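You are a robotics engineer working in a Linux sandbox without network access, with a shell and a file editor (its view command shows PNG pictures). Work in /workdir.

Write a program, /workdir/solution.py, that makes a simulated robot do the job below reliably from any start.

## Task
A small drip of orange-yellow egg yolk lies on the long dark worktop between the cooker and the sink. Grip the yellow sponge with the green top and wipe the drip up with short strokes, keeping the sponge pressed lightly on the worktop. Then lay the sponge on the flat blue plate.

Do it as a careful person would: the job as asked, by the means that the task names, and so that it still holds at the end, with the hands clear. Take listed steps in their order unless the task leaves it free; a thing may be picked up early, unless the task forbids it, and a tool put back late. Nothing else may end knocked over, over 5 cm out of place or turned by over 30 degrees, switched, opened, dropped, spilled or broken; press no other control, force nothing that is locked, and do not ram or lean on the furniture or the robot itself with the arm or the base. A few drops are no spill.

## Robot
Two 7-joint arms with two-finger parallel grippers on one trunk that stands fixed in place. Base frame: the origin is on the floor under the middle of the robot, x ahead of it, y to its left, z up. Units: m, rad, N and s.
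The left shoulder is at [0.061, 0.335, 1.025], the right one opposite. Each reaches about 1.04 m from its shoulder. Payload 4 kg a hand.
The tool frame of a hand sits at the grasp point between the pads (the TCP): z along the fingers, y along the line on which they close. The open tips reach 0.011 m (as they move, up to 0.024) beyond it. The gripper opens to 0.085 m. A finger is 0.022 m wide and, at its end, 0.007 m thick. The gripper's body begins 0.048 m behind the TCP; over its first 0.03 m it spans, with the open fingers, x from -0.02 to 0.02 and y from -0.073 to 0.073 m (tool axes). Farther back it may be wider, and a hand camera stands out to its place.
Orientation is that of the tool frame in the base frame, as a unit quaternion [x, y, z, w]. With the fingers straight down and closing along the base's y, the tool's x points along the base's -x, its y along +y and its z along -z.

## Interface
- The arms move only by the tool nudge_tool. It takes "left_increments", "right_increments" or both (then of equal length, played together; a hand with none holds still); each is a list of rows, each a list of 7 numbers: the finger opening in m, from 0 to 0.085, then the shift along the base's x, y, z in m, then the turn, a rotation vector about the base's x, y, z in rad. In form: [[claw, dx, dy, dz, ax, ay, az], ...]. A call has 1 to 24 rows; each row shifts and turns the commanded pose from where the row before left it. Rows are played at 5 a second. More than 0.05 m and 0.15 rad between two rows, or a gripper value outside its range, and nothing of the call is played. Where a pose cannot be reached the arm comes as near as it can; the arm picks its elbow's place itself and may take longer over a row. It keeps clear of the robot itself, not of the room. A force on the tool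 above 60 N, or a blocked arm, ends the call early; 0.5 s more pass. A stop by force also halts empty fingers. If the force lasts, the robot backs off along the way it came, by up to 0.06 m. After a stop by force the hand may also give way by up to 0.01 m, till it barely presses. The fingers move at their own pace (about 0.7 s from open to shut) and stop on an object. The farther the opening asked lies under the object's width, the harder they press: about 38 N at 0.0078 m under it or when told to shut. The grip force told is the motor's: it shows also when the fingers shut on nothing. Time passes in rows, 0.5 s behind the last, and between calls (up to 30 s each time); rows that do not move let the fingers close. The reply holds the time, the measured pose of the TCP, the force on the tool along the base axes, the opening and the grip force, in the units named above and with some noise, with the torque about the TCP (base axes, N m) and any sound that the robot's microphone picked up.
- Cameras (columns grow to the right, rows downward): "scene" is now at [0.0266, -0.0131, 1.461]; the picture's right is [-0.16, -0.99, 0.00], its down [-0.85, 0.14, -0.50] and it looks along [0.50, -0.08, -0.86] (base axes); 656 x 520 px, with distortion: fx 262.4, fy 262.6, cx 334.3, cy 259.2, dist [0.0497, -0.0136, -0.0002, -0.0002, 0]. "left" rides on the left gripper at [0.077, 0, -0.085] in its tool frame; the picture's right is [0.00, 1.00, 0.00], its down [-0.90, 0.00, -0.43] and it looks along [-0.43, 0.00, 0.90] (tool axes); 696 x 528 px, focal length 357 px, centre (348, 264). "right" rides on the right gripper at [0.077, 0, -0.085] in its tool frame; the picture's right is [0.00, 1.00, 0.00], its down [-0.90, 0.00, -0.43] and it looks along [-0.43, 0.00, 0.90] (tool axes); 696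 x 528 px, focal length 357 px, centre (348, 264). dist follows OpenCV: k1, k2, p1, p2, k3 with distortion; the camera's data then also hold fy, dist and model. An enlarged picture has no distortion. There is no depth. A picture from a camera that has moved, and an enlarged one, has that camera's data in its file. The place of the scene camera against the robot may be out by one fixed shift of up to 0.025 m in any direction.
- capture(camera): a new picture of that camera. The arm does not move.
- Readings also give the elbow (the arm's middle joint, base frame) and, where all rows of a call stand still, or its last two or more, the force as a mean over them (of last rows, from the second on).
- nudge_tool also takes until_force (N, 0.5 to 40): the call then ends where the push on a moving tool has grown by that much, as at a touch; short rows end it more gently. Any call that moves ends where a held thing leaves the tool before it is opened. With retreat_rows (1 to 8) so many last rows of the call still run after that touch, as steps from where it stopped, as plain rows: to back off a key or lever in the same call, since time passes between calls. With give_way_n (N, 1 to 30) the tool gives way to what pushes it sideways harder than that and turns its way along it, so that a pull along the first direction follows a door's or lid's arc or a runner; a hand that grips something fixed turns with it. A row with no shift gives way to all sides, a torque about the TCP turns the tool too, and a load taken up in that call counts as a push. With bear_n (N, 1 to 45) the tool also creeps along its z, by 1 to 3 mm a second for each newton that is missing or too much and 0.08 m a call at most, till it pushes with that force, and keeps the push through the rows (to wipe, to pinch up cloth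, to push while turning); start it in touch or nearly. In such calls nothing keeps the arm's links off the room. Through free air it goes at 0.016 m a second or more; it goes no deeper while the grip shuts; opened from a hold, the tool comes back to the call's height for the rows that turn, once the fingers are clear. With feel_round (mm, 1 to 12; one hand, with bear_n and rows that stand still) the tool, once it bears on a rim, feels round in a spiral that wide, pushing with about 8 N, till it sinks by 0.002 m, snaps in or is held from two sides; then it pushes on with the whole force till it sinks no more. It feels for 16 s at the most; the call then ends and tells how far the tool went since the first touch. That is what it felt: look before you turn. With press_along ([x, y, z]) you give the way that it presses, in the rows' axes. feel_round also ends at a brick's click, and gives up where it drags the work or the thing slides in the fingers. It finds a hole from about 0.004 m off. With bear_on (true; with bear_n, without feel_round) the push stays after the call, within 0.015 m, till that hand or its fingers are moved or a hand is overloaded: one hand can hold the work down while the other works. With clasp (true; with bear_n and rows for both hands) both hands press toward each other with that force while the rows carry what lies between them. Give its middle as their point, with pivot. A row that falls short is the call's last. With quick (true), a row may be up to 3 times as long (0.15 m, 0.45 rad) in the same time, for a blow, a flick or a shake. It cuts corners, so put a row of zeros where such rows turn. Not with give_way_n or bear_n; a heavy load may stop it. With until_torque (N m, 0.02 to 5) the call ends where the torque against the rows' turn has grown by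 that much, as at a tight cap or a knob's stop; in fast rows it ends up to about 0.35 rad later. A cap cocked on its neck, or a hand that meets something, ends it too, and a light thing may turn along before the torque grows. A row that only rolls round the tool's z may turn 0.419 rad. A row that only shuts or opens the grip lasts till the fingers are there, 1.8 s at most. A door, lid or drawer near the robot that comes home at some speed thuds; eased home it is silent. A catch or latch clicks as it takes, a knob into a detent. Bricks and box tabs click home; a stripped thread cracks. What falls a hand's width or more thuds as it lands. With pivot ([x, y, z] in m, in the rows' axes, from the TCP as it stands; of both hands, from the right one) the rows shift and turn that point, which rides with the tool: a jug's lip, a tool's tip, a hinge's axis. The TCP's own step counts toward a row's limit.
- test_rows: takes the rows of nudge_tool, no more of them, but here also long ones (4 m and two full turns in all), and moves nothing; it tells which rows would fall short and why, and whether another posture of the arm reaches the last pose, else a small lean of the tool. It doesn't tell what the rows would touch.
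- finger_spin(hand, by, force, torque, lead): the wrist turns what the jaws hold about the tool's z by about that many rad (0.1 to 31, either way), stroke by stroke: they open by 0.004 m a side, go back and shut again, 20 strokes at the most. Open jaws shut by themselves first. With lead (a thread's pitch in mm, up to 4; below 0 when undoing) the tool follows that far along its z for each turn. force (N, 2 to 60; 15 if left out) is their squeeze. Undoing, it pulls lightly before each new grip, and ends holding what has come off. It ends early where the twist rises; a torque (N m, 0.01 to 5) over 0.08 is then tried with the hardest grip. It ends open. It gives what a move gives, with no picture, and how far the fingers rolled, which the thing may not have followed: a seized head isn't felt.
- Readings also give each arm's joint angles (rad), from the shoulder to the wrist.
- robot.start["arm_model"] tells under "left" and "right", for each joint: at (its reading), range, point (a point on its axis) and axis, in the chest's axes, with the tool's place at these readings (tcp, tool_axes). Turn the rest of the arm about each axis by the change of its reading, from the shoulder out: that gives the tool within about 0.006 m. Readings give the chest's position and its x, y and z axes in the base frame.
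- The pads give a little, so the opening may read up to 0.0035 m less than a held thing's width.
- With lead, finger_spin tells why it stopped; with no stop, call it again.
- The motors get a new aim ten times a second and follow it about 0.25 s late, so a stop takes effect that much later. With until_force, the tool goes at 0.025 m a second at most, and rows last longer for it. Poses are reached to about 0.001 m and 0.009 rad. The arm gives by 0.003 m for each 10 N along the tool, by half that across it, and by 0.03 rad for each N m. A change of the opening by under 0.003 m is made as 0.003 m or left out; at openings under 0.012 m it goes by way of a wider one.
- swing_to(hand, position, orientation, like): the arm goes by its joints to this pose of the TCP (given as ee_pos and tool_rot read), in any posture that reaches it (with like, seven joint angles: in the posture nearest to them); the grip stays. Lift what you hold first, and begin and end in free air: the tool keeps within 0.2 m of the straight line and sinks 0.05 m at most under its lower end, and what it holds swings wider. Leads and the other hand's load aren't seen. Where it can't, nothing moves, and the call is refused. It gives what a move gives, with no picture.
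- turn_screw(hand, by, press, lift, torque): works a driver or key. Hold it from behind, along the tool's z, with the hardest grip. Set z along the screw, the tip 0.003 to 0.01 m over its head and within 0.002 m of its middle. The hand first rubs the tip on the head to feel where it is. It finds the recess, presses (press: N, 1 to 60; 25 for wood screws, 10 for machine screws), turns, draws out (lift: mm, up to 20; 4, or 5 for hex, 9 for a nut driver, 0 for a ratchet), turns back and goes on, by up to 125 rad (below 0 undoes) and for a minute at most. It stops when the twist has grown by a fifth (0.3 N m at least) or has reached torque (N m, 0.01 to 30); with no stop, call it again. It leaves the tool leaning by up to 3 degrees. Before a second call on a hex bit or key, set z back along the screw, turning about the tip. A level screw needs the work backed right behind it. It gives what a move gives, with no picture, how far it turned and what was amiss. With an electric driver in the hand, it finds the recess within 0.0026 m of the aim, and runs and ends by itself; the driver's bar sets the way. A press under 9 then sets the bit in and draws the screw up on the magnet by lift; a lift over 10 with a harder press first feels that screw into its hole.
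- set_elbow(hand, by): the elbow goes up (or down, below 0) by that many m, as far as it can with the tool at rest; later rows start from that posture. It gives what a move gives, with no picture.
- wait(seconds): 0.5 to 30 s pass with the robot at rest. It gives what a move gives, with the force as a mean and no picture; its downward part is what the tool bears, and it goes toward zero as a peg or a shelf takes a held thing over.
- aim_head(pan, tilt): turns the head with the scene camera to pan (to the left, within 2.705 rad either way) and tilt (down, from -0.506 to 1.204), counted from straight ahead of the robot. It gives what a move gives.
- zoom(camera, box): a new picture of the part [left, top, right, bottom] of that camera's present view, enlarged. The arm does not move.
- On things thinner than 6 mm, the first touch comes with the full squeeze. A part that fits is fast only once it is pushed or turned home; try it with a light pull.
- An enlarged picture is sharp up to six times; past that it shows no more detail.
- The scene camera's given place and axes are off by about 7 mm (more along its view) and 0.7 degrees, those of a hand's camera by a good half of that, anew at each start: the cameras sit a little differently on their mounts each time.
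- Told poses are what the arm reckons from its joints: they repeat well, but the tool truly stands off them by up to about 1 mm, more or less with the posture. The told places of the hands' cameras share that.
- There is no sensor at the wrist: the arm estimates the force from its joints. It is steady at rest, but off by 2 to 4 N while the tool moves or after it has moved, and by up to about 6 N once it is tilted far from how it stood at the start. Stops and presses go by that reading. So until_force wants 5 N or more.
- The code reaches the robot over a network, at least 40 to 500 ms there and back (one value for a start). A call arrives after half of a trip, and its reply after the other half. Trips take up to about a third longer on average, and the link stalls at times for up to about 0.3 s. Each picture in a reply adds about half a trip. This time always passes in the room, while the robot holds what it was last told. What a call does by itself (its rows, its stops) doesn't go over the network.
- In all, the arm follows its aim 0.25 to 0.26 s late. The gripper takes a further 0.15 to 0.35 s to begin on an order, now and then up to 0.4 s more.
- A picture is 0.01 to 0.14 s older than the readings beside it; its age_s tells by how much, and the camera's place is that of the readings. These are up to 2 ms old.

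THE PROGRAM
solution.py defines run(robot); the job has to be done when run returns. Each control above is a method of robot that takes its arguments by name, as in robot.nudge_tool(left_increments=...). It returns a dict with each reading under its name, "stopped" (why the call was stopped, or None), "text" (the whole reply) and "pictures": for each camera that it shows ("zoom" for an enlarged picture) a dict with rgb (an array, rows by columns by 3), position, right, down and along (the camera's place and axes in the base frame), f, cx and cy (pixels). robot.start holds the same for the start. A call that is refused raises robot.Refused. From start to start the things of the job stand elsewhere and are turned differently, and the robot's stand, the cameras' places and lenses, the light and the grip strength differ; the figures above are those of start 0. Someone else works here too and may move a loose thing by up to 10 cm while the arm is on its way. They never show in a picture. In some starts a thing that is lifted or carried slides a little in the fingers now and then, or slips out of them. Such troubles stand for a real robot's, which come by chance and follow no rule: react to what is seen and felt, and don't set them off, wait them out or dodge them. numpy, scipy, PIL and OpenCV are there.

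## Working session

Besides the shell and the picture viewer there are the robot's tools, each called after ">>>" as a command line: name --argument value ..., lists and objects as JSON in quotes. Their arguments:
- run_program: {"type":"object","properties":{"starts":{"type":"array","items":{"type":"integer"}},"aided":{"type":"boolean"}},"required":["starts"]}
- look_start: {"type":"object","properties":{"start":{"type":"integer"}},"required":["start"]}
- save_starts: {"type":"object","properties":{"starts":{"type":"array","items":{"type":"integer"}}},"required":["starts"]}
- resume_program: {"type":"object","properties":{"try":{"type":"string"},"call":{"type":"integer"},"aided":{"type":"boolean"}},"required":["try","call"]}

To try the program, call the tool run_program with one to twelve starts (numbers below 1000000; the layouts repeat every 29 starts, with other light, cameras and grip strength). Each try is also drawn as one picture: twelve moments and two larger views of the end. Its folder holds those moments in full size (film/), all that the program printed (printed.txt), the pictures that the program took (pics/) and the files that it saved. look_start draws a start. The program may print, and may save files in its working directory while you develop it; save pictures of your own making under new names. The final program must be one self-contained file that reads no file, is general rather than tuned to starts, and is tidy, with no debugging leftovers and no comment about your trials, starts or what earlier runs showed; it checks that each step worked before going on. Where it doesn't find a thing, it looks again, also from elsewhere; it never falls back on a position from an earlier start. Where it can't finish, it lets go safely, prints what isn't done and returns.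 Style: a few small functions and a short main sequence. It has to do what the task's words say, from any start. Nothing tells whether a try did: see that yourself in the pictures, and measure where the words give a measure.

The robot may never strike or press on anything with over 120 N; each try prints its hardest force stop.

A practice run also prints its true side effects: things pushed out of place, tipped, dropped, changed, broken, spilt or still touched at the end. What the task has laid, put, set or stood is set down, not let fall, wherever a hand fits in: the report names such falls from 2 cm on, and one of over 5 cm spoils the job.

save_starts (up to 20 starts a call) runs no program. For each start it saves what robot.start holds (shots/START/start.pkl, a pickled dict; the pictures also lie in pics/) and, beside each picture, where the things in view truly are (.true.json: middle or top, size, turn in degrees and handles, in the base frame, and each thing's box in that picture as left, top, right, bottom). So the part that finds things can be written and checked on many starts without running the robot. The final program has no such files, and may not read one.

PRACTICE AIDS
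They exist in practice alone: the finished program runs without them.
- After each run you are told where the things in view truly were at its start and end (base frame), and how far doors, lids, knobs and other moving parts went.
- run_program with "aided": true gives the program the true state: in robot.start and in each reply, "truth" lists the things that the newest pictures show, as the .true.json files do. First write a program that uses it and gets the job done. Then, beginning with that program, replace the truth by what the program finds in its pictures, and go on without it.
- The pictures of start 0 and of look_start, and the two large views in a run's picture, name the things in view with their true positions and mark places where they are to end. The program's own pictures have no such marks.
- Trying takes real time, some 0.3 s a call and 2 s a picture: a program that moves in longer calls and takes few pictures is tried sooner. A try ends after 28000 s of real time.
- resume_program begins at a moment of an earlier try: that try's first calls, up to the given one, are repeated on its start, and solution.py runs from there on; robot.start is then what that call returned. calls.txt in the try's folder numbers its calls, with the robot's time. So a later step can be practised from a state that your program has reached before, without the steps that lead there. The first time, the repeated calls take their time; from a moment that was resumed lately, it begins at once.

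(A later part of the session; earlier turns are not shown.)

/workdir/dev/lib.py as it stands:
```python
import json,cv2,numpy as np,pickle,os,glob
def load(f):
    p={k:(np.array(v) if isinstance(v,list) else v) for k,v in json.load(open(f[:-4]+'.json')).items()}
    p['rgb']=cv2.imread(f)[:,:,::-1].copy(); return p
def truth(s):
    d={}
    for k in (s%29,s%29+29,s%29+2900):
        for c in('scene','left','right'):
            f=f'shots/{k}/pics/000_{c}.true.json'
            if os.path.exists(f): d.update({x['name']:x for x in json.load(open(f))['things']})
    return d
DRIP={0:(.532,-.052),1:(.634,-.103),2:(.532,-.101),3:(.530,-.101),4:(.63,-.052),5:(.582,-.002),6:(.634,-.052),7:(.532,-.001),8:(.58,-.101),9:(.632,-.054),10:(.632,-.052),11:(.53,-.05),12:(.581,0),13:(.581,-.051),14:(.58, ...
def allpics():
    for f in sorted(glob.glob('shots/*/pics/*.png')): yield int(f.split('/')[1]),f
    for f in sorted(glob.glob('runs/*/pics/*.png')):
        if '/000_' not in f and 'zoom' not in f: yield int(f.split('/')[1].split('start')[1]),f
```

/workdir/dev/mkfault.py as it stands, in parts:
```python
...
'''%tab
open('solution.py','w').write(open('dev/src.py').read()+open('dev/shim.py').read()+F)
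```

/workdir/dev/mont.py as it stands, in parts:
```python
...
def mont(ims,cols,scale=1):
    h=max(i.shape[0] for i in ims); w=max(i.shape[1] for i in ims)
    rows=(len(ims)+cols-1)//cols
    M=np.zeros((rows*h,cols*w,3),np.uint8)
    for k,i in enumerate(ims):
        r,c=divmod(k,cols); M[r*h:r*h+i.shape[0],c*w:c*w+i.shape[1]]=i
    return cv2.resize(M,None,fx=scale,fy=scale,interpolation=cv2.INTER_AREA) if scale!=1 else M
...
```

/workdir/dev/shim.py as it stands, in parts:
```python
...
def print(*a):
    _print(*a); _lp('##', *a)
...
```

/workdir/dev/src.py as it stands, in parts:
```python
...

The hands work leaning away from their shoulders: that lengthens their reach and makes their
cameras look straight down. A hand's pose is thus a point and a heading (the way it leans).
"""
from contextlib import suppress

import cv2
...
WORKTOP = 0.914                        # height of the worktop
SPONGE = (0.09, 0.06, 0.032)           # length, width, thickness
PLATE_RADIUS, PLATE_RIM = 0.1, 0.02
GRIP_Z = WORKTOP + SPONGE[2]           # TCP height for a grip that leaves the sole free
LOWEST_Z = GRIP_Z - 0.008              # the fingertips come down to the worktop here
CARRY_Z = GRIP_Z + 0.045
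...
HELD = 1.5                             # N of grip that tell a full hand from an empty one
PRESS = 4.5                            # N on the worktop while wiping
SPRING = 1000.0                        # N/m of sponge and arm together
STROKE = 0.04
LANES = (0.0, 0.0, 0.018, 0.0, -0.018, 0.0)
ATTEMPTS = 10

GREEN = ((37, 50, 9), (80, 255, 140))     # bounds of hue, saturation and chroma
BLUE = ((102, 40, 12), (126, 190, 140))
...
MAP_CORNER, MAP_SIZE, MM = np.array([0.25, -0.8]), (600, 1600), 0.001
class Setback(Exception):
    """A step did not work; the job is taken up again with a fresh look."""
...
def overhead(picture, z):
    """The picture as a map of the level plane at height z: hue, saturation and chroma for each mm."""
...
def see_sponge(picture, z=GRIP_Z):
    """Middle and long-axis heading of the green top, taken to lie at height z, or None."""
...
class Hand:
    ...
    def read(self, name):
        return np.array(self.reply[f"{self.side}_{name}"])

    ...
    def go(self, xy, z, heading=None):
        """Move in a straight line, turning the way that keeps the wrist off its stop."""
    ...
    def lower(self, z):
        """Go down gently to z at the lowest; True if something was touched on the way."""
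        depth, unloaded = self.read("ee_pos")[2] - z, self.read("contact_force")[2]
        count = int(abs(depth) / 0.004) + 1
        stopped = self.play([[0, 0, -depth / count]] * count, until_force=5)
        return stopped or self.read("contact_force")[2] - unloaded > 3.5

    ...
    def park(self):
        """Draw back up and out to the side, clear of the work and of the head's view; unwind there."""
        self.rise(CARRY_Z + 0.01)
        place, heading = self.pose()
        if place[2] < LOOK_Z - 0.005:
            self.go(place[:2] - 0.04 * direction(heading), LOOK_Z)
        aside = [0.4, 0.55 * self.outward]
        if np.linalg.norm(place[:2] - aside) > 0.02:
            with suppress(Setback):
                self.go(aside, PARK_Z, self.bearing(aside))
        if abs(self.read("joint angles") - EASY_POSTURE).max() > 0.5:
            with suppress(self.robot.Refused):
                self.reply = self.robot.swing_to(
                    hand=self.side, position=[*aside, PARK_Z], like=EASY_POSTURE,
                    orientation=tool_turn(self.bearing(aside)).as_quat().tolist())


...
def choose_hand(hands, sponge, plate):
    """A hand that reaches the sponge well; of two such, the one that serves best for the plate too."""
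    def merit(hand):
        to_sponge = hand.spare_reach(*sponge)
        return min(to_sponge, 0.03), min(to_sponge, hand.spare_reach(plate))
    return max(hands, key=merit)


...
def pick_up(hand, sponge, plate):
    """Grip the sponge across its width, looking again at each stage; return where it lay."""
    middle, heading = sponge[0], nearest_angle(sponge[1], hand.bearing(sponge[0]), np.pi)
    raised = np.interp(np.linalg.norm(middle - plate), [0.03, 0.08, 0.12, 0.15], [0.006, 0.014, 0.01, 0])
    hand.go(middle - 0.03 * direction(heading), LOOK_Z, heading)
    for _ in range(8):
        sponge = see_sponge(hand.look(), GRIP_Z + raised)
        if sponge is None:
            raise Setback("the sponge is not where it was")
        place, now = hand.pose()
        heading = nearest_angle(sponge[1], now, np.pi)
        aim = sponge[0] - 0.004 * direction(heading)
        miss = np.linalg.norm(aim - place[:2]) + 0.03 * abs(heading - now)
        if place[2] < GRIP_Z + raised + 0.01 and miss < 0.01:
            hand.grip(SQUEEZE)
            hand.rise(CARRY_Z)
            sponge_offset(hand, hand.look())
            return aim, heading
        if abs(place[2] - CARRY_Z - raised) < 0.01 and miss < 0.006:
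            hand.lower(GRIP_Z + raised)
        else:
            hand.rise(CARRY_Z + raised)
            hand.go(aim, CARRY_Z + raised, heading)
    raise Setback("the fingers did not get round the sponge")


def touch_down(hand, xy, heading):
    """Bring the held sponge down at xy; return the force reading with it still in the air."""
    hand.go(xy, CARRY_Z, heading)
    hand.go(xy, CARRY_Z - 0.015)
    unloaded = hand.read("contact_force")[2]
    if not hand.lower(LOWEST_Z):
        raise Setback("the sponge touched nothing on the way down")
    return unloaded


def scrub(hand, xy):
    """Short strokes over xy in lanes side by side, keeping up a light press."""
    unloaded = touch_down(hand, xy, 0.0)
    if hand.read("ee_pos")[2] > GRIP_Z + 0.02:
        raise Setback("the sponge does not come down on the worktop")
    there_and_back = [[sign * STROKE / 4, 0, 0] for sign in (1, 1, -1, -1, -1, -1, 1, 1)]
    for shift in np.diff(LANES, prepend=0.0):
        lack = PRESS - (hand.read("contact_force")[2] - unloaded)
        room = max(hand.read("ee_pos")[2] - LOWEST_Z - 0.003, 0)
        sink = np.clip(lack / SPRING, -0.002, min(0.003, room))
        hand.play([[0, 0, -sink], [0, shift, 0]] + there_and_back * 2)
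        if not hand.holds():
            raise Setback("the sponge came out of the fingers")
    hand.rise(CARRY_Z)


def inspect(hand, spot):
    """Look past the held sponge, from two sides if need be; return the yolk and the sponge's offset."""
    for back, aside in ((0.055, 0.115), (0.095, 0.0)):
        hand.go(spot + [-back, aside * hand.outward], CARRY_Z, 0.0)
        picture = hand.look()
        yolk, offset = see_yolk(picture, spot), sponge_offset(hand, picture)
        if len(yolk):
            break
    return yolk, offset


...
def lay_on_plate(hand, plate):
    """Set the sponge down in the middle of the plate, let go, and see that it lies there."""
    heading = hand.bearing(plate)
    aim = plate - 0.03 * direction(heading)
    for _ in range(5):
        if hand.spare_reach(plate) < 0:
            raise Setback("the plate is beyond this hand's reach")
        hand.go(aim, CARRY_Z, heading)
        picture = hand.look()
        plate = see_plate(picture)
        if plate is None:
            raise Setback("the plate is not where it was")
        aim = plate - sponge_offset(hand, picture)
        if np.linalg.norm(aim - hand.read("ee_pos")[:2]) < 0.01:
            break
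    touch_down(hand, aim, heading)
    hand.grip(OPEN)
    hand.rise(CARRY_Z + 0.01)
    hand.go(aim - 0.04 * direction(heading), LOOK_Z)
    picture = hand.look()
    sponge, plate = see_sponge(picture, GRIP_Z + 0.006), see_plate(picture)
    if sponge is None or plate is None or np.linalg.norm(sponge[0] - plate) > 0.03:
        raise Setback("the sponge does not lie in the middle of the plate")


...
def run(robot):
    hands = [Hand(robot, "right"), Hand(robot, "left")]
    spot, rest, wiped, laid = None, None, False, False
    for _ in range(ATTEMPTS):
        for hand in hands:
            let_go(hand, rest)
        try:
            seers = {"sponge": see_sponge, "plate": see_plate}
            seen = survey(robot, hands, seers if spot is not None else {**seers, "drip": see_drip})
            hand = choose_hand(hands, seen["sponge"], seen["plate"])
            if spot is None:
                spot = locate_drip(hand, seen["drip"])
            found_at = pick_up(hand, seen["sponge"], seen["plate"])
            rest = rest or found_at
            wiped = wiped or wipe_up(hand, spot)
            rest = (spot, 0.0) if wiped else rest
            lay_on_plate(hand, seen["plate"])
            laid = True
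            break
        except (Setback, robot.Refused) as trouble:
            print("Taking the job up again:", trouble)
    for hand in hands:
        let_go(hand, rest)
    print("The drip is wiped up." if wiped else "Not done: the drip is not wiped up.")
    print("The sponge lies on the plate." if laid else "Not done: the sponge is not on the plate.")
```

```bash
cd /workdir && python3 - <<'E'
s=open('dev/src.py').read()
def rep(a,b):
    global s
    assert s.count(a)==1,(a,s.count(a)); s=s.replace(a,b)
rep('''PRESS = 4.5                            # N on the worktop while wiping
SPRING = 1000.0                        # N/m of sponge and arm together
STROKE = 0.04
LANES = (0.0, 0.0, 0.018, 0.0, -0.018, 0.0)
''','''PRESS = 5.0                            # N on the worktop while wiping
PRESS_GAIN = 0.0006                    # m deeper for each N that is lacking
STROKE = 0.04                          # length of a wiping stroke
LANES = (0, 0, 0.018, 0, -0.018, 0)    # how far aside each set of strokes runs
''')
rep("np.clip(lack / SPRING,","np.clip(lack * PRESS_GAIN,")
rep('''    hand.go(xy, CARRY_Z, heading)
    hand.go(xy, CARRY_Z - 0.015)
    unloaded = hand.read("contact_force")[2]
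    if not hand.lower(LOWEST_Z):
        raise Setback("the sponge touched nothing on the way down")
    return unloaded
''','''    unloaded = []
    for z in (CARRY_Z, CARRY_Z - 0.015):
        hand.go(xy, z, heading)
        unloaded.append(hand.read("contact_force")[2])
    if not hand.lower(LOWEST_Z):
        raise Setback("the sponge touched nothing on the way down")
    return np.mean(unloaded)
''')
rep("EASY_POSTURE).max() > 0.5","EASY_POSTURE).max() > 0.3")
rep("            rest = (spot, 0.0) if wiped else rest\n","            rest = spot, 0.0                    # a place that both hands reach\n")
rep('''The hands work leaning away from their shoulders: that lengthens their reach and makes their
cameras look straight down. A hand's pose is thus a point and a heading (the way it leans).
''','''The hands work leaning away from their shoulders: that lengthens their reach and makes their
cameras look straight down. A hand's pose is thus a point and a heading (the way it leans).
After any setback the sponge is set down and the job goes on from a fresh look; that is also
how the sponge changes hands when the hand that wiped cannot reach the plate.
''')
rep('''    raised = np.interp(np.linalg.norm(middle - plate), [0.03, 0.08, 0.12, 0.15], [0.006, 0.014, 0.01, 0])
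''','''    raised = np.interp(np.linalg.norm(middle - plate), *RAISED_BY_PLATE)
''')
rep('''PLATE_RADIUS, PLATE_RIM = 0.1, 0.02
''','''PLATE_RADIUS, PLATE_FLOOR, PLATE_RIM = 0.1, 0.006, 0.02
RAISED_BY_PLATE = ((0.03, 0.08, 0.12, 0.15),          # a sponge this far from the plate's middle
                   (PLATE_FLOOR, 0.014, 0.01, 0.0))   # lies this much higher
''')
rep("see_sponge(picture, GRIP_Z + 0.006)","see_sponge(picture, GRIP_Z + PLATE_FLOOR)")
open('dev/src.py','w').write(s)
E
awk 'length>104{print FILENAME": "NR": "length}' dev/src.py; wc -l dev/src.py; python3 -m pyflakes dev/src.py 2>&1 | head; sed -n 1,42p dev/src.py; sed -n '/^def run/,$p' dev/src.py
```

```text
dev/src.py: 252: 105
433 dev/src.py
python3.13: No module named pyflakes
"""Wipe a drip of egg yolk off the worktop with the sponge, then lay the sponge on the blue plate.

The hands work leaning away from their shoulders: that lengthens their reach and makes their
cameras look straight down. A hand's pose is thus a point and a heading (the way it leans).
After any setback the sponge is set down and the job goes on from a fresh look; that is also
how the sponge changes hands when the hand that wiped cannot reach the plate.
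"""
from contextlib import suppress

import cv2
import numpy as np
from scipy.spatial.transform import Rotation

WORKTOP = 0.914                        # height of the worktop
SPONGE = (0.09, 0.06, 0.032)           # length, width, thickness
PLATE_RADIUS, PLATE_FLOOR, PLATE_RIM = 0.1, 0.006, 0.02
RAISED_BY_PLATE = ((0.03, 0.08, 0.12, 0.15),          # a sponge this far from the plate's middle
                   (PLATE_FLOOR, 0.014, 0.01, 0.0))   # lies this much higher
GRIP_Z = WORKTOP + SPONGE[2]           # TCP height for a grip that leaves the sole free
LOWEST_Z = GRIP_Z - 0.008              # the fingertips come down to the worktop here
CARRY_Z = GRIP_Z + 0.045
LOOK_Z = GRIP_Z + 0.11
PARK_Z = GRIP_Z + 0.18
LEAN = np.radians(30)
EASY_POSTURE = [-0.3, -0.2, 0.2, 1.9, 0.0, 0.9, 0.0]   # joint angles far from their stops
OPEN, SQUEEZE = 0.085, 0.047
HELD = 1.5                             # N of grip that tell a full hand from an empty one
PRESS = 5.0                            # N on the worktop while wiping
PRESS_GAIN = 0.0006                    # m deeper for each N that is lacking
STROKE = 0.04                          # length of a wiping stroke
LANES = (0, 0, 0.018, 0, -0.018, 0)    # how far aside each set of strokes runs
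ATTEMPTS = 10

GREEN = ((37, 50, 9), (80, 255, 140))     # bounds of hue, saturation and chroma
BLUE = ((102, 40, 12), (126, 190, 140))
ORANGE = ((8, 112, 62), (26, 255, 255))   # yolk, but wood and crust as well
YOLK = ((12, 152, 115), (26, 255, 255))
THIN_YOLK = ((8, 125, 72), (26, 255, 255))
MAP_CORNER, MAP_SIZE, MM = np.array([0.25, -0.8]), (600, 1600), 0.001


class Setback(Exception):
def run(robot):
    hands = [Hand(robot, "right"), Hand(robot, "left")]
    spot, rest, wiped, laid = None, None, False, False
    for _ in range(ATTEMPTS):
        for hand in hands:
            let_go(hand, rest)
        try:
            seers = {"sponge": see_sponge, "plate": see_plate}
            seen = survey(robot, hands, seers if spot is not None else {**seers, "drip": see_drip})
            hand = choose_hand(hands, seen["sponge"], seen["plate"])
            if spot is None:
                spot = locate_drip(hand, seen["drip"])
            found_at = pick_up(hand, seen["sponge"], seen["plate"])
            rest = rest or found_at
            wiped = wiped or wipe_up(hand, spot)
            rest = spot, 0.0                    # a place that both hands reach
            lay_on_plate(hand, seen["plate"])
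            laid = True
            break
        except (Setback, robot.Refused) as trouble:
            print("Taking the job up again:", trouble)
    for hand in hands:
        let_go(hand, rest)
    print("The drip is wiped up." if wiped else "Not done: the drip is not wiped up.")
    print("The sponge lies on the plate." if laid else "Not done: the sponge is not on the plate.")
```

```bash
cd /workdir && python3 - <<'E'
s=open('dev/src.py').read()
a='''"""A hand that reaches the sponge well; of two such, the one that serves best for the plate too."""'''
print([l for l in s.split('\n') if len(l)>102])
s=s.replace('"""Draw back up and out to the side, clear of the work and of the head\'s view; unwind there."""','"""Draw back and out to the side, clear of the work and the head\'s view; unwind there."""')
s=s.replace(a,'"""A hand that reaches the sponge well; of two such, the better one for the plate too."""')
open('dev/src.py','w').write(s)
E
cat > dev/t11.py <<'E'
from lib import *
from src import *
from multiprocessing import Pool
def one(a):
    s,f=a; p=load(f); k='scene' if 'scene' in f else 'hand'; o=[]
    T=truth(s)
    for name,z,r,see in(('sponge',GRIP_Z,15,lambda p:(see_sponge(p) or [None])[0]),('plate',WORKTOP+.02,85,see_plate)):
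        m=see(p)
        if m is None: continue
        c=overhead(p,z); x,y=((m-MAP_CORNER)/MM).astype(int)
        Y,X=np.mgrid[:c.shape[0],:c.shape[1]]; R=np.hypot(X-x,Y-y)
        w=c[(R<r+5)&(R>r-15)]; lo,hi=((30,90) if name=='sponge' else (95,140)); w=w[(w[:,0]>lo)&(w[:,0]<hi)]
        if len(w)>200: o.append((name,k,f,np.median(w,axis=0),cv2.inRange(w[None],*(GREEN if name=='sponge' else BLUE)).mean()/255))
    return o
if __name__=='__main__':
    cv2.setNumThreads(1); np.set_printoptions(precision=0,suppress=True)
    R=[x for o in Pool(os.cpu_count()).map(one,list(allpics())) for x in o]
    for n in('sponge','plate'):
        for k in('scene','hand'):
            r=[x for x in R if x[:2]==(n,k)]; M=np.array([x[3] for x in r])
            print(n,k,len(r),'min',M.min(0),'mean',M.mean(0),'max',M.max(0),'worst',[(x[2][-28:],x[3].tolist(),round(x[4],2)) for x in sorted(r,key=lambda x:x[4])[:3]])
E
time python3 dev/t11.py
```

```text
['        """Play steps (a shift, maybe with a turn); True if they ended at a touch that was asked for."""', '        """Draw back up and out to the side, clear of the work and of the head\'s view; unwind there."""', '        found = {name: seers[name](picture) if place is None else place for name, place in found.items()}', '    """A hand that reaches the sponge well; of two such, the one that serves best for the plate too."""', '    """Look past the held sponge, from two sides if need be; return the yolk and the sponge\'s offset."""']
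sponge scene 158 min [44. 79. 22.] mean [ 52. 100.  28.] max [ 58. 112.  39.] worst [('shots/0/pics/000_scene.png', [51.0, 99.0, 33.0], np.float64(1.0)), ('shots/10/pics/000_scene.png', [50.0, 98.0, 27.0], np.float64(1.0)), ('shots/11/pics/000_scene.png', [50.0, 103.0, 27.0], np.float64(1.0))]
sponge hand 354 min [46. 73. 21.] mean [ 56. 113.  31.] max [ 65. 135.  46.] worst [('hots/2917/pics/000_right.png', [56.0, 101.0, 33.0], np.float64(0.94)), ('shots/30/pics/000_left.png', [49.0, 84.0, 29.0], np.float64(0.96)), ('shots/46/pics/000_right.png', [52.0, 111.0, 30.0], np.float64(0.97))]
plate scene 166 min [111.  60.  21.] mean [114.  86.  34.] max [119. 111.  46.] worst [('shots/9/pics/000_scene.png', [113.0, 81.0, 30.0], np.float64(0.77)), ('hots/2901/pics/000_scene.png', [114.0, 82.0, 28.0], np.float64(0.79)), ('hots/2904/pics/000_scene.png', [113.0, 77.0, 23.0], np.float64(0.84))]
plate hand 311 min [109.  65.  21.] mean [113.  93.  40.] max [117. 147.  71.] worst [('shots/2912/pics/000_left.png', [113.0, 93.0, 43.0], np.float64(0.79)), ('shots/30/pics/000_left.png', [113.0, 90.0, 34.0], np.float64(0.86)), ('shots/41/pics/000_left.png', [113.0, 96.0, 45.0], np.float64(0.86))]
real	1m47.237s
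user	3m26.175s
sys	0m5.569s
```

```bash
cd /workdir && python3 - <<'E'
s=open('dev/src.py').read()
def rep(a,b):
    global s
    assert s.count(a)==1,(a,s.count(a)); s=s.replace(a,b)
rep('True if they ended at a touch that was asked for."""','True if they ended at an awaited touch."""')
rep('''        found = {name: seers[name](picture) if place is None else place for name, place in found.items()}
''','''        found.update({name: see(picture) for name, see in seers.items() if found[name] is None})
''')
rep('''from two sides if need be; return the yolk and the sponge's offset."""''','''from two sides if need be; return yolk and sponge offset."""')
open('dev/src.py','w').write(s)
E
cp dev/src.py solution.py && python3 -c "import ast;ast.parse(open('solution.py').read())" && md5sum solution.py && awk 'length>102' solution.py && grep -n "open(\|print(" solution.py
```

```text
68d88a0081a20e58e3c5fd4aee93ca2f  solution.py
        """Play steps (a shift, maybe with a turn); True if they ended at a touch that was asked for."""
        found = {name: seers[name](picture) if place is None else place for name, place in found.items()}
    """Look past the held sponge, from two sides if need be; return the yolk and the sponge's offset."""
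429:            print("Taking the job up again:", trouble)
432:    print("The drip is wiped up." if wiped else "Not done: the drip is not wiped up.")
433:    print("The sponge lies on the plate." if laid else "Not done: the sponge is not on the plate.")  File "<stdin>", line 9
    rep('''from two sides if need be; return the yolk and the sponge's offset."""''','''from two sides if need be; return yolk and sponge offset."""')
                                                                                     ^
SyntaxError: unterminated triple-quoted string literal (detected at line 10)
```

>>> run_program --starts '[435003,435006,435017,20,21,22,23,24,25,26,27,28]'

```text
start 435003: the program ran to its end; ended at 149 s after 70 calls; force stops 0; side effects: none; picture: runs/010_start435003/film.png
truly, at the start (base frame, m): sponge middle [0.433, -0.223, 0.93]; side plate middle [0.478, 0.345, 0.924], turned -26.0 degrees
truly, at the end (base frame, m): sponge middle [0.476, 0.346, 0.936]; side plate middle [0.478, 0.345, 0.924], turned -26.0 degrees; front right burner knob middle [0.5, 0.618, 0.901], turned to 0.0 degrees (shut 0.0, open 300.0); rear right burner knob middle [0.5, 0.707, 0.901], turned to 0.0 degrees (shut 0.0, open 300.0); oven dial middle [0.489, 0.815, 0.899], turned to 0.0 degrees (shut 0.0, open 280.0); mug middle [0.72, -0.55, 0.961], turned -120.0 degrees; wide cabinet drawer middle [0.595, -0.453, 0.781], slid to 0.0 (shut 0.0, open 0.4); mug middle [0.75, -0.67, 0.961], turned -145.0 degrees; egg middle [0.712, -0.288, 0.94], turned 101.0 degrees
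truly, parts that move: wide cabinet drawer slides from 0 (shut) to 400 (open) mm: 0 at the start, 0 to 0 on the way, 0 at the end; front right burner knob turns from 0 (shut) to 300 (open) degrees: 0 at the start, 0 to 0 on the way, 0 at the end; rear right burner knob turns from 0 (shut) to 300 (open) degrees: 0 at the start, 0 to 0 on the way, 0 at the end; oven dial turns from 0 (shut) to 280 (open) degrees: 0 at the start, 0 to 0 on the way, 0 at the end; cane syrup bottle flip lid turns from 0 (shut) to 150 (open) degrees: -0 at the start, -0 to -0 on the way, -0 at the end; drawer cabinet top drawer slides from 0 (shut) to 400 (open) mm: 0 at the start, 0 to 0 on the way, 0 at the end; drawer cabinet middle drawer slides from 0 (shut) to 400 (open) mm: 0 at the start, 0 to 0 on the way, 0 at the end
The drip is wiped up.
The sponge lies on the plate.

start 435006: the program ran to its end; ended at 166 s after 71 calls; force stops 0; side effects: none; picture: runs/010_start435006/film.png
truly, at the start (base frame, m): sponge middle [0.576, -0.36, 0.93]; side plate middle [0.572, 0.168, 0.924], turned 73.0 degrees; bread slice middle [0.837, 0.117, 0.938]; wooden board middle [0.835, 0.05, 0.922], turned -90.0 degrees; bread slice middle [0.838, -0.016, 0.938]
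truly, at the end (base frame, m): sponge middle [0.574, 0.169, 0.936]; side plate middle [0.572, 0.168, 0.924], turned 73.0 degrees; front right burner knob middle [0.6, 0.668, 0.901], turned to 0.0 degrees (shut 0.0, open 300.0); rear right burner knob middle [0.6, 0.757, 0.901], turned to 0.0 degrees (shut 0.0, open 300.0)
truly, parts that move: front right burner knob turns from 0 (shut) to 300 (open) degrees: 0 at the start, 0 to 0 on the way, 0 at the end; rear right burner knob turns from 0 (shut) to 300 (open) degrees: 0 at the start, 0 to 0 on the way, 0 at the end; cane syrup bottle flip lid turns from 0 (shut) to 150 (open) degrees: -0 at the start, -0 to -0 on the way, -0 at the end; drawer cabinet top drawer slides from 0 (shut) to 400 (open) mm: 0 at the start, 0 to 0 on the way, 0 at the end; wide cabinet drawer slides from 0 (shut) to 400 (open) mm: 0 at the start, 0 to 0 on the way, 0 at the end; drawer cabinet middle drawer slides from 0 (shut) to 400 (open) mm: 0 at the start, 0 to 0 on the way, 0 at the end
The drip is wiped up.
The sponge lies on the plate.

start 435017: the program ran to its end; ended at 134 s after 62 calls; force stops 0; side effects: none; picture: runs/010_start435017/film.png
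truly, at the start (base frame, m): sponge middle [0.494, -0.338, 0.93]; side plate middle [0.514, 0.264, 0.924], turned 161.0 degrees; bread slice middle [0.787, 0.167, 0.938]; wooden board middle [0.785, 0.1, 0.922], turned -90.0 degrees; egg middle [0.762, -0.188, 0.94], turned 101.0 degrees; bread slice middle [0.788, 0.034, 0.938]; drawer cabinet top drawer middle [0.649, 0.349, 0.782], slid to 0.0 (shut 0.0, open 0.4); pasta bowl middle [0.79, -0.18, 0.936], turned -90.0 degrees; egg middle [0.807, -0.199, 0.94], turned -110.0 degrees; wide cabinet drawer middle [0.644, -0.353, 0.781], slid to 0.0 (shut 0.0, open 0.4)
truly, at the end (base frame, m): sponge middle [0.513, 0.263, 0.936]; side plate middle [0.514, 0.264, 0.924], turned 161.0 degrees; front right burner knob middle [0.55, 0.718, 0.901], turned to 0.0 degrees (shut 0.0, open 300.0); rear right burner knob middle [0.55, 0.807, 0.901], turned to 0.0 degrees (shut 0.0, open 300.0); mug middle [0.77, -0.45, 0.961], turned -120.0 degrees; mug middle [0.8, -0.57, 0.961], turned -145.0 degrees
truly, parts that move: drawer cabinet top drawer slides from 0 (shut) to 400 (open) mm: 0 at the start, 0 to 0 on the way, 0 at the end; wide cabinet drawer slides from 0 (shut) to 400 (open) mm: 0 at the start, 0 to 0 on the way, 0 at the end; front right burner knob turns from 0 (shut) to 300 (open) degrees: 0 at the start, 0 to 0 on the way, 0 at the end; rear right burner knob turns from 0 (shut) to 300 (open) degrees: 0 at the start, 0 to 0 on the way, 0 at the end; cane syrup bottle flip lid turns from 0 (shut) to 150 (open) degrees: -0 at the start, -0 to -0 on the way, -0 at the end; drawer cabinet middle drawer slides from 0 (shut) to 400 (open) mm: 0 at the start, 0 to 0 on the way, 0 at the end
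The drip is wiped up.
The sponge lies on the plate.

start 20: the program ran to its end; ended at 176 s after 71 calls; force stops 0; side effects: none; picture: runs/010_start20/film.png
truly, at the start (base frame, m): sponge middle [0.49, -0.261, 0.93]; side plate middle [0.495, 0.167, 0.924], turned 2.0 degrees; bread slice middle [0.737, 0.167, 0.938]; bread slice middle [0.738, 0.034, 0.938]; wooden board middle [0.735, 0.1, 0.922], turned -90.0 degrees
truly, at the end (base frame, m): sponge middle [0.493, 0.17, 0.936]; side plate middle [0.493, 0.168, 0.924], turned 0.0 degrees; front right burner knob middle [0.5, 0.718, 0.901], turned to 0.0 degrees (shut 0.0, open 300.0); mug middle [0.72, -0.45, 0.961], turned -120.0 degrees; mug middle [0.75, -0.57, 0.961], turned -145.0 degrees; dinner plate middle [0.765, 0.48, 0.926], turned -90.0 degrees; wide cabinet drawer middle [0.594, -0.353, 0.781], slid to 0.0 (shut 0.0, open 0.4); drawer cabinet top drawer middle [0.599, 0.349, 0.782], slid to 0.0 (shut 0.0, open 0.4)
truly, parts that move: wide cabinet drawer slides from 0 (shut) to 400 (open) mm: 0 at the start, 0 to 0 on the way, 0 at the end; front right burner knob turns from 0 (shut) to 300 (open) degrees: 0 at the start, 0 to 0 on the way, 0 at the end; drawer cabinet top drawer slides from 0 (shut) to 400 (open) mm: 0 at the start, 0 to 0 on the way, 0 at the end; cane syrup bottle flip lid turns from 0 (shut) to 150 (open) degrees: -0 at the start, -0 to -0 on the way, -0 at the end; drawer cabinet middle drawer slides from 0 (shut) to 400 (open) mm: 0 at the start, 0 to 0 on the way, 0 at the end
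The drip is wiped up.
The sponge lies on the plate.

start 21: the program ran to its end; ended at 187 s after 87 calls; force stops 0; side effects: none; picture: runs/010_start21/film.png
truly, at the start (base frame, m): sponge middle [0.627, -0.165, 0.93]; side plate middle [0.581, 0.315, 0.924], turned -104.0 degrees
truly, at the end (base frame, m): sponge middle [0.576, 0.316, 0.936]; side plate middle [0.581, 0.315, 0.924], turned -104.0 degrees; front right burner knob middle [0.6, 0.668, 0.901], turned to 0.0 degrees (shut 0.0, open 300.0); rear right burner knob middle [0.6, 0.757, 0.901], turned to 0.0 degrees (shut 0.0, open 300.0); oven dial middle [0.589, 0.865, 0.899], turned to 0.0 degrees (shut 0.0, open 280.0)
truly, parts that move: front right burner knob turns from 0 (shut) to 300 (open) degrees: 0 at the start, 0 to 0 on the way, 0 at the end; rear right burner knob turns from 0 (shut) to 300 (open) degrees: 0 at the start, 0 to 0 on the way, 0 at the end; oven dial turns from 0 (shut) to 280 (open) degrees: 0 at the start, 0 to 0 on the way, 0 at the end; cane syrup bottle flip lid turns from 0 (shut) to 150 (open) degrees: -0 at the start, -0 to -0 on the way, -0 at the end; wide cabinet drawer slides from 0 (shut) to 400 (open) mm: 0 at the start, 0 to 0 on the way, 0 at the end; dial turns from 0 (shut) to 355 (open) degrees: 0 at the start, 0 to 0 on the way, 0 at the end; drawer cabinet top drawer slides from 0 (shut) to 400 (open) mm: 0 at the start, 0 to 0 on the way, 0 at the end; drawer cabinet middle drawer slides from 0 (shut) to 400 (open) mm: 0 at the start, 0 to 0 on the way, 0 at the end
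Taking the job up again: the plate is beyond this hand's reach
The drip is wiped up.
The sponge lies on the plate.

start 22: the program ran to its end; ended at 120 s after 57 calls; force stops 0; side effects: none; picture: runs/010_start22/film.png
truly, at the start (base frame, m): sponge middle [0.467, -0.138, 0.93]; side plate middle [0.495, 0.374, 0.924], turned -94.0 degrees
truly, at the end (base frame, m): sponge middle [0.493, 0.374, 0.936]; side plate middle [0.495, 0.374, 0.924], turned -94.0 degrees; front right burner knob middle [0.55, 0.668, 0.901], turned to 0.0 degrees (shut 0.0, open 300.0); rear right burner knob middle [0.55, 0.757, 0.901], turned to 0.0 degrees (shut 0.0, open 300.0); oven dial middle [0.539, 0.865, 0.899], turned to 0.0 degrees (shut 0.0, open 280.0); mug middle [0.77, -0.5, 0.961], turned -120.0 degrees; mug middle [0.8, -0.62, 0.961], turned -145.0 degrees; wide cabinet drawer middle [0.644, -0.403, 0.781], slid to 0.0 (shut 0.0, open 0.4)
truly, parts that move: wide cabinet drawer slides from 0 (shut) to 400 (open) mm: 0 at the start, 0 to 0 on the way, 0 at the end; front right burner knob turns from 0 (shut) to 300 (open) degrees: 0 at the start, 0 to 0 on the way, 0 at the end; rear right burner knob turns from 0 (shut) to 300 (open) degrees: 0 at the start, 0 to 0 on the way, 0 at the end; oven dial turns from 0 (shut) to 280 (open) degrees: 0 at the start, 0 to 0 on the way, 0 at the end; cane syrup bottle flip lid turns from 0 (shut) to 150 (open) degrees: -0 at the start, -0 to -0 on the way, -0 at the end; drawer cabinet top drawer slides from 0 (shut) to 400 (open) mm: 0 at the start, 0 to 0 on the way, 0 at the end; drawer cabinet middle drawer slides from 0 (shut) to 400 (open) mm: 0 at the start, 0 to 0 on the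 way, 0 at the end
The drip is wiped up.
The sponge lies on the plate.

start 23: the program ran to its end; ended at 163 s after 72 calls; force stops 0; side effects: none; picture: runs/010_start23/film.png
truly, at the start (base frame, m): sponge middle [0.487, -0.155, 0.93]; side plate middle [0.505, 0.366, 0.924], turned -10.0 degrees; drawer cabinet top drawer middle [0.648, 0.299, 0.782], slid to 0.0 (shut 0.0, open 0.4); bread slice middle [0.787, 0.117, 0.938]
truly, at the end (base frame, m): sponge middle [0.503, 0.368, 0.936]; side plate middle [0.505, 0.366, 0.924], turned -10.0 degrees; front right burner knob middle [0.55, 0.668, 0.901], turned to 0.0 degrees (shut 0.0, open 300.0); rear right burner knob middle [0.55, 0.757, 0.901], turned to 0.0 degrees (shut 0.0, open 300.0); oven dial middle [0.539, 0.865, 0.899], turned to 0.0 degrees (shut 0.0, open 280.0); mug middle [0.77, -0.5, 0.961], turned -120.0 degrees; mug middle [0.8, -0.62, 0.961], turned -145.0 degrees; wide cabinet drawer middle [0.644, -0.403, 0.781], slid to 0.0 (shut 0.0, open 0.4)
truly, parts that move: drawer cabinet top drawer slides from 0 (shut) to 400 (open) mm: 0 at the start, 0 to 0 on the way, 0 at the end; wide cabinet drawer slides from 0 (shut) to 400 (open) mm: 0 at the start, 0 to 0 on the way, 0 at the end; front right burner knob turns from 0 (shut) to 300 (open) degrees: 0 at the start, 0 to 0 on the way, 0 at the end; rear right burner knob turns from 0 (shut) to 300 (open) degrees: 0 at the start, 0 to 0 on the way, 0 at the end; oven dial turns from 0 (shut) to 280 (open) degrees: 0 at the start, 0 to 0 on the way, 0 at the end; cane syrup bottle flip lid turns from 0 (shut) to 150 (open) degrees: -0 at the start, -0 to -0 on the way, -0 at the end; drawer cabinet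 middle drawer slides from 0 (shut) to 400 (open) mm: 0 at the start, 0 to 0 on the way, 0 at the end
The drip is wiped up.
The sponge lies on the plate.

start 24: the program ran to its end; ended at 160 s after 69 calls; force stops 0; side effects: none; picture: runs/010_start24/film.png
truly, at the start (base frame, m): sponge middle [0.564, -0.189, 0.93]; side plate middle [0.482, 0.409, 0.924], turned 83.0 degrees; bread slice middle [0.737, 0.117, 0.938]; drawer cabinet top drawer middle [0.598, 0.299, 0.782], slid to 0.0 (shut 0.0, open 0.4)
truly, at the end (base frame, m): sponge middle [0.477, 0.408, 0.936]; side plate middle [0.482, 0.409, 0.924], turned 83.0 degrees; front right burner knob middle [0.5, 0.668, 0.901], turned to 0.0 degrees (shut 0.0, open 300.0); rear right burner knob middle [0.5, 0.757, 0.901], turned to 0.0 degrees (shut 0.0, open 300.0); mug middle [0.72, -0.5, 0.961], turned -120.0 degrees; oven dial middle [0.489, 0.865, 0.899], turned to 0.0 degrees (shut 0.0, open 280.0); mug middle [0.75, -0.62, 0.961], turned -145.0 degrees; wide cabinet drawer middle [0.594, -0.403, 0.781], slid to 0.0 (shut 0.0, open 0.4); dinner plate middle [0.765, 0.43, 0.926], turned -90.0 degrees
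truly, parts that move: drawer cabinet top drawer slides from 0 (shut) to 400 (open) mm: 0 at the start, 0 to 0 on the way, 0 at the end; wide cabinet drawer slides from 0 (shut) to 400 (open) mm: 0 at the start, 0 to 0 on the way, 0 at the end; front right burner knob turns from 0 (shut) to 300 (open) degrees: 0 at the start, 0 to 0 on the way, 0 at the end; rear right burner knob turns from 0 (shut) to 300 (open) degrees: 0 at the start, 0 to 0 on the way, 0 at the end; oven dial turns from 0 (shut) to 280 (open) degrees: 0 at the start, 0 to 0 on the way, 0 at the end; cane syrup bottle flip lid turns from 0 (shut) to 150 (open) degrees: -0 at the start, -0 to -0 on the way, -0 at the end; dial turns from 0 (shut) to 355 (open) degrees: 0 at the start, 0 to 0 on the way, 0 at the end; drawer cabinet middle drawer slides from 0 (shut) to 400 (open) mm: 0 at the start, 0 to 0 on the way, 0 at the end
The drip is wiped up.
The sponge lies on the plate.

start 25: the program ran to its end; ended at 229 s after 88 calls; force stops 0; side effects: none; picture: runs/010_start25/film.png
truly, at the start (base frame, m): sponge middle [0.556, -0.313, 0.93]; side plate middle [0.511, 0.421, 0.924], turned -108.0 degrees; egg middle [0.762, -0.238, 0.94], turned 101.0 degrees; pasta bowl middle [0.79, -0.23, 0.936], turned -90.0 degrees; egg middle [0.808, -0.199, 0.94], turned -128.0 degrees; egg middle [0.807, -0.249, 0.94], turned -110.0 degrees
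truly, at the end (base frame, m): sponge middle [0.507, 0.421, 0.936]; side plate middle [0.511, 0.421, 0.924], turned -108.0 degrees; front right burner knob middle [0.55, 0.668, 0.901], turned to 0.0 degrees (shut 0.0, open 300.0); rear right burner knob middle [0.55, 0.757, 0.901], turned to 0.0 degrees (shut 0.0, open 300.0); oven dial middle [0.539, 0.865, 0.899], turned to 0.0 degrees (shut 0.0, open 280.0); mug middle [0.77, -0.5, 0.961], turned -120.0 degrees; wide cabinet drawer middle [0.644, -0.403, 0.781], slid to 0.0 (shut 0.0, open 0.4); mug middle [0.8, -0.62, 0.961], turned -145.0 degrees
truly, parts that move: wide cabinet drawer slides from 0 (shut) to 400 (open) mm: 0 at the start, 0 to 0 on the way, 0 at the end; front right burner knob turns from 0 (shut) to 300 (open) degrees: 0 at the start, 0 to 0 on the way, 0 at the end; rear right burner knob turns from 0 (shut) to 300 (open) degrees: 0 at the start, 0 to 0 on the way, 0 at the end; oven dial turns from 0 (shut) to 280 (open) degrees: 0 at the start, 0 to 0 on the way, 0 at the end; cane syrup bottle flip lid turns from 0 (shut) to 150 (open) degrees: -0 at the start, -0 to -0 on the way, -0 at the end; dial turns from 0 (shut) to 355 (open) degrees: 0 at the start, 0 to 0 on the way, 0 at the end; drawer cabinet top drawer slides from 0 (shut) to 400 (open) mm: 0 at the start, 0 to 0 on the way, 0 at the end; drawer cabinet middle drawer slides from 0 (shut) to 400 (open) mm: 0 at the start, 0 to 0 on the way, 0 at the end
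Taking the job up again: the plate is beyond this hand's reach
The drip is wiped up.
The sponge lies on the plate.

start 26: the program ran to its end; ended at 130 s after 59 calls; force stops 0; side effects: none; picture: runs/010_start26/film.png
truly, at the start (base frame, m): sponge middle [0.53, -0.171, 0.93]; side plate middle [0.573, 0.294, 0.924], turned 25.0 degrees; egg middle [0.812, -0.238, 0.94], turned 101.0 degrees
truly, at the end (base frame, m): sponge middle [0.574, 0.292, 0.936]; side plate middle [0.573, 0.294, 0.924], turned 25.0 degrees; front right burner knob middle [0.6, 0.668, 0.901], turned to 0.0 degrees (shut 0.0, open 300.0); rear right burner knob middle [0.6, 0.757, 0.901], turned to 0.0 degrees (shut 0.0, open 300.0); oven dial middle [0.589, 0.865, 0.899], turned to 0.0 degrees (shut 0.0, open 280.0)
truly, parts that move: front right burner knob turns from 0 (shut) to 300 (open) degrees: 0 at the start, 0 to 0 on the way, 0 at the end; rear right burner knob turns from 0 (shut) to 300 (open) degrees: 0 at the start, 0 to 0 on the way, 0 at the end; oven dial turns from 0 (shut) to 280 (open) degrees: 0 at the start, 0 to 0 on the way, 0 at the end; cane syrup bottle flip lid turns from 0 (shut) to 150 (open) degrees: -0 at the start, -0 to -0 on the way, -0 at the end; wide cabinet drawer slides from 0 (shut) to 400 (open) mm: 0 at the start, 0 to 0 on the way, 0 at the end; drawer cabinet top drawer slides from 0 (shut) to 400 (open) mm: 0 at the start, 0 to 0 on the way, 0 at the end; drawer cabinet middle drawer slides from 0 (shut) to 400 (open) mm: 0 at the start, 0 to 0 on the way, 0 at the end
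The drip is wiped up.
The sponge lies on the plate.

start 27: the program ran to its end; ended at 145 s after 61 calls; force stops 0; side effects: none; picture: runs/010_start27/film.png
truly, at the start (base frame, m): sponge middle [0.495, -0.283, 0.93]; side plate middle [0.513, 0.284, 0.924], turned -10.0 degrees; bread slice middle [0.787, 0.167, 0.938]; egg middle [0.762, -0.188, 0.94], turned 101.0 degrees; wooden board middle [0.785, 0.1, 0.922], turned -90.0 degrees; bread slice middle [0.788, 0.034, 0.938]; pasta bowl middle [0.79, -0.18, 0.936], turned -90.0 degrees; drawer cabinet top drawer middle [0.649, 0.349, 0.782], slid to 0.0 (shut 0.0, open 0.4); egg middle [0.807, -0.199, 0.94], turned -110.0 degrees; egg middle [0.808, -0.149, 0.94], turned -128.0 degrees
truly, at the end (base frame, m): sponge middle [0.513, 0.285, 0.936]; side plate middle [0.513, 0.284, 0.924], turned -10.0 degrees; front right burner knob middle [0.55, 0.718, 0.901], turned to 0.0 degrees (shut 0.0, open 300.0); rear right burner knob middle [0.55, 0.807, 0.901], turned to 0.0 degrees (shut 0.0, open 300.0); mug middle [0.77, -0.45, 0.961], turned -120.0 degrees; mug middle [0.8, -0.57, 0.961], turned -145.0 degrees
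truly, parts that move: drawer cabinet top drawer slides from 0 (shut) to 400 (open) mm: 0 at the start, 0 to 0 on the way, 0 at the end; wide cabinet drawer slides from 0 (shut) to 400 (open) mm: 0 at the start, 0 to 0 on the way, 0 at the end; front right burner knob turns from 0 (shut) to 300 (open) degrees: 0 at the start, 0 to 0 on the way, 0 at the end; rear right burner knob turns from 0 (shut) to 300 (open) degrees: 0 at the start, 0 to 0 on the way, 0 at the end; cane syrup bottle flip lid turns from 0 (shut) to 150 (open) degrees: -0 at the start, -0 to -0 on the way, -0 at the end; drawer cabinet middle drawer slides from 0 (shut) to 400 (open) mm: 0 at the start, 0 to 0 on the way, 0 at the end
The drip is wiped up.
The sponge lies on the plate.

start 28: the program ran to its end; ended at 161 s after 73 calls; force stops 0; side effects: none; picture: runs/010_start28/film.png
truly, at the start (base frame, m): sponge middle [0.541, -0.335, 0.93]; side plate middle [0.526, 0.3, 0.924], turned -68.0 degrees; egg middle [0.762, -0.288, 0.94], turned 101.0 degrees; drawer cabinet top drawer middle [0.648, 0.249, 0.782], slid to 0.0 (shut 0.0, open 0.4); bread slice middle [0.787, 0.067, 0.938]; pasta bowl middle [0.79, -0.28, 0.936], turned -90.0 degrees; bread slice middle [0.788, -0.066, 0.938]; egg middle [0.808, -0.249, 0.94], turned -128.0 degrees; egg middle [0.807, -0.299, 0.94], turned -110.0 degrees
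truly, at the end (base frame, m): sponge middle [0.526, 0.303, 0.936]; side plate middle [0.526, 0.3, 0.924], turned -68.0 degrees; front right burner knob middle [0.55, 0.618, 0.901], turned to 0.0 degrees (shut 0.0, open 300.0); rear right burner knob middle [0.55, 0.707, 0.901], turned to 0.0 degrees (shut 0.0, open 300.0); oven dial middle [0.539, 0.815, 0.899], turned to 0.0 degrees (shut 0.0, open 280.0); mug middle [0.77, -0.55, 0.961], turned -120.0 degrees; wide cabinet drawer middle [0.644, -0.453, 0.781], slid to 0.0 (shut 0.0, open 0.4)
truly, parts that move: drawer cabinet top drawer slides from 0 (shut) to 400 (open) mm: 0 at the start, 0 to 0 on the way, 0 at the end; wide cabinet drawer slides from 0 (shut) to 400 (open) mm: 0 at the start, 0 to 0 on the way, 0 at the end; front right burner knob turns from 0 (shut) to 300 (open) degrees: 0 at the start, 0 to 0 on the way, 0 at the end; rear right burner knob turns from 0 (shut) to 300 (open) degrees: 0 at the start, 0 to 0 on the way, 0 at the end; oven dial turns from 0 (shut) to 280 (open) degrees: 0 at the start, 0 to 0 on the way, 0 at the end; cane syrup bottle flip lid turns from 0 (shut) to 150 (open) degrees: -0 at the start, -0 to -0 on the way, -0 at the end; drawer cabinet middle drawer slides from 0 (shut) to 400 (open) mm: 0 at the start, 0 to 0 on the way, 0 at the end
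The drip is wiped up.
The sponge lies on the plate.
```

```bash
cd /workdir && cmp solution.py runs/010_start28/solution.py && python3 dev/clean.py 010 && python3 dev/specks.py 010 >/tmp/sp.txt; cat /tmp/sp.txt; cp dev/m0.png dev/m2.png; python3 dev/clean.py 010 >/dev/null; python3 - <<'E'
import cv2,glob,sys
sys.path.insert(0,'dev')
from mont import mont
im=cv2.imread('dev/m0.png'); cv2.imwrite('dev/m1.png',cv2.resize(im,None,fx=.8,fy=.8,interpolation=cv2.INTER_AREA))
ims=[]
for d in sorted(glob.glob('runs/010_*'),key=lambda d:int(d.split('start')[1])):
    im=cv2.resize(cv2.imread(sorted(glob.glob(d+'/pics/*.png'))[-1]),(290,220),interpolation=cv2.INTER_AREA); cv2.putText(im,d.split('start')[1],(3,18),0,.6,(0,255,0),2); ims.append(im)
cv2.imwrite('dev/m3.png',mont(ims,4))
E
```

```text
20 spot [ 0.526 -0.003] inspections 4 yolk px [1772, 36, 0, 0] [0, 0]
21 spot [ 0.629 -0.054] inspections 4 yolk px [1555, 29, 0, 0] [0, 0]
22 spot [ 0.577 -0.057] inspections 3 yolk px [1751, 0, 0] [0, 0]
23 spot [ 0.58  -0.048] inspections 4 yolk px [1619, 14, 0, 0] [0, 0]
24 spot [ 0.526 -0.054] inspections 4 yolk px [1616, 20, 0, 0] [0, 0]
25 spot [ 0.582 -0.051] inspections 4 yolk px [1763, 19, 0, 0] [0, 0]
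26 spot [ 0.626 -0.053] inspections 3 yolk px [1737, 0, 0] [0, 0]
27 spot [ 0.58  -0.001] inspections 3 yolk px [1767, 0, 0] [0, 0]
28 spot [ 0.575 -0.101] inspections 4 yolk px [1854, 5, 0, 0] [0, 0]
435003 spot [ 0.526 -0.104] inspections 4 yolk px [1657, 40, 0, 0] [0, 0]
435006 spot [ 0.624 -0.054] inspections 4 yolk px [1778, 19, 0, 0] [0, 0]
435017 spot [ 0.582 -0.003] inspections 3 yolk px [1730, 0, 0] [0, 0]
20 36 [0.066 0.039] [0.005 0.006]
21 29 [-0.001  0.037] [0.006 0.004]
23 14 [-0.028  0.054] [0.004 0.003]
24 20 [ 0.   -0.04] [0.003 0.005]
25 19 [-0.014 -0.039] [0.004 0.004]
28 5 [-0.058 -0.02 ] [0.001 0.002]
435003 40 [0.018 0.045] [0.019 0.009]
435006 19 [-0.052 -0.041] [0.004 0.005]
```

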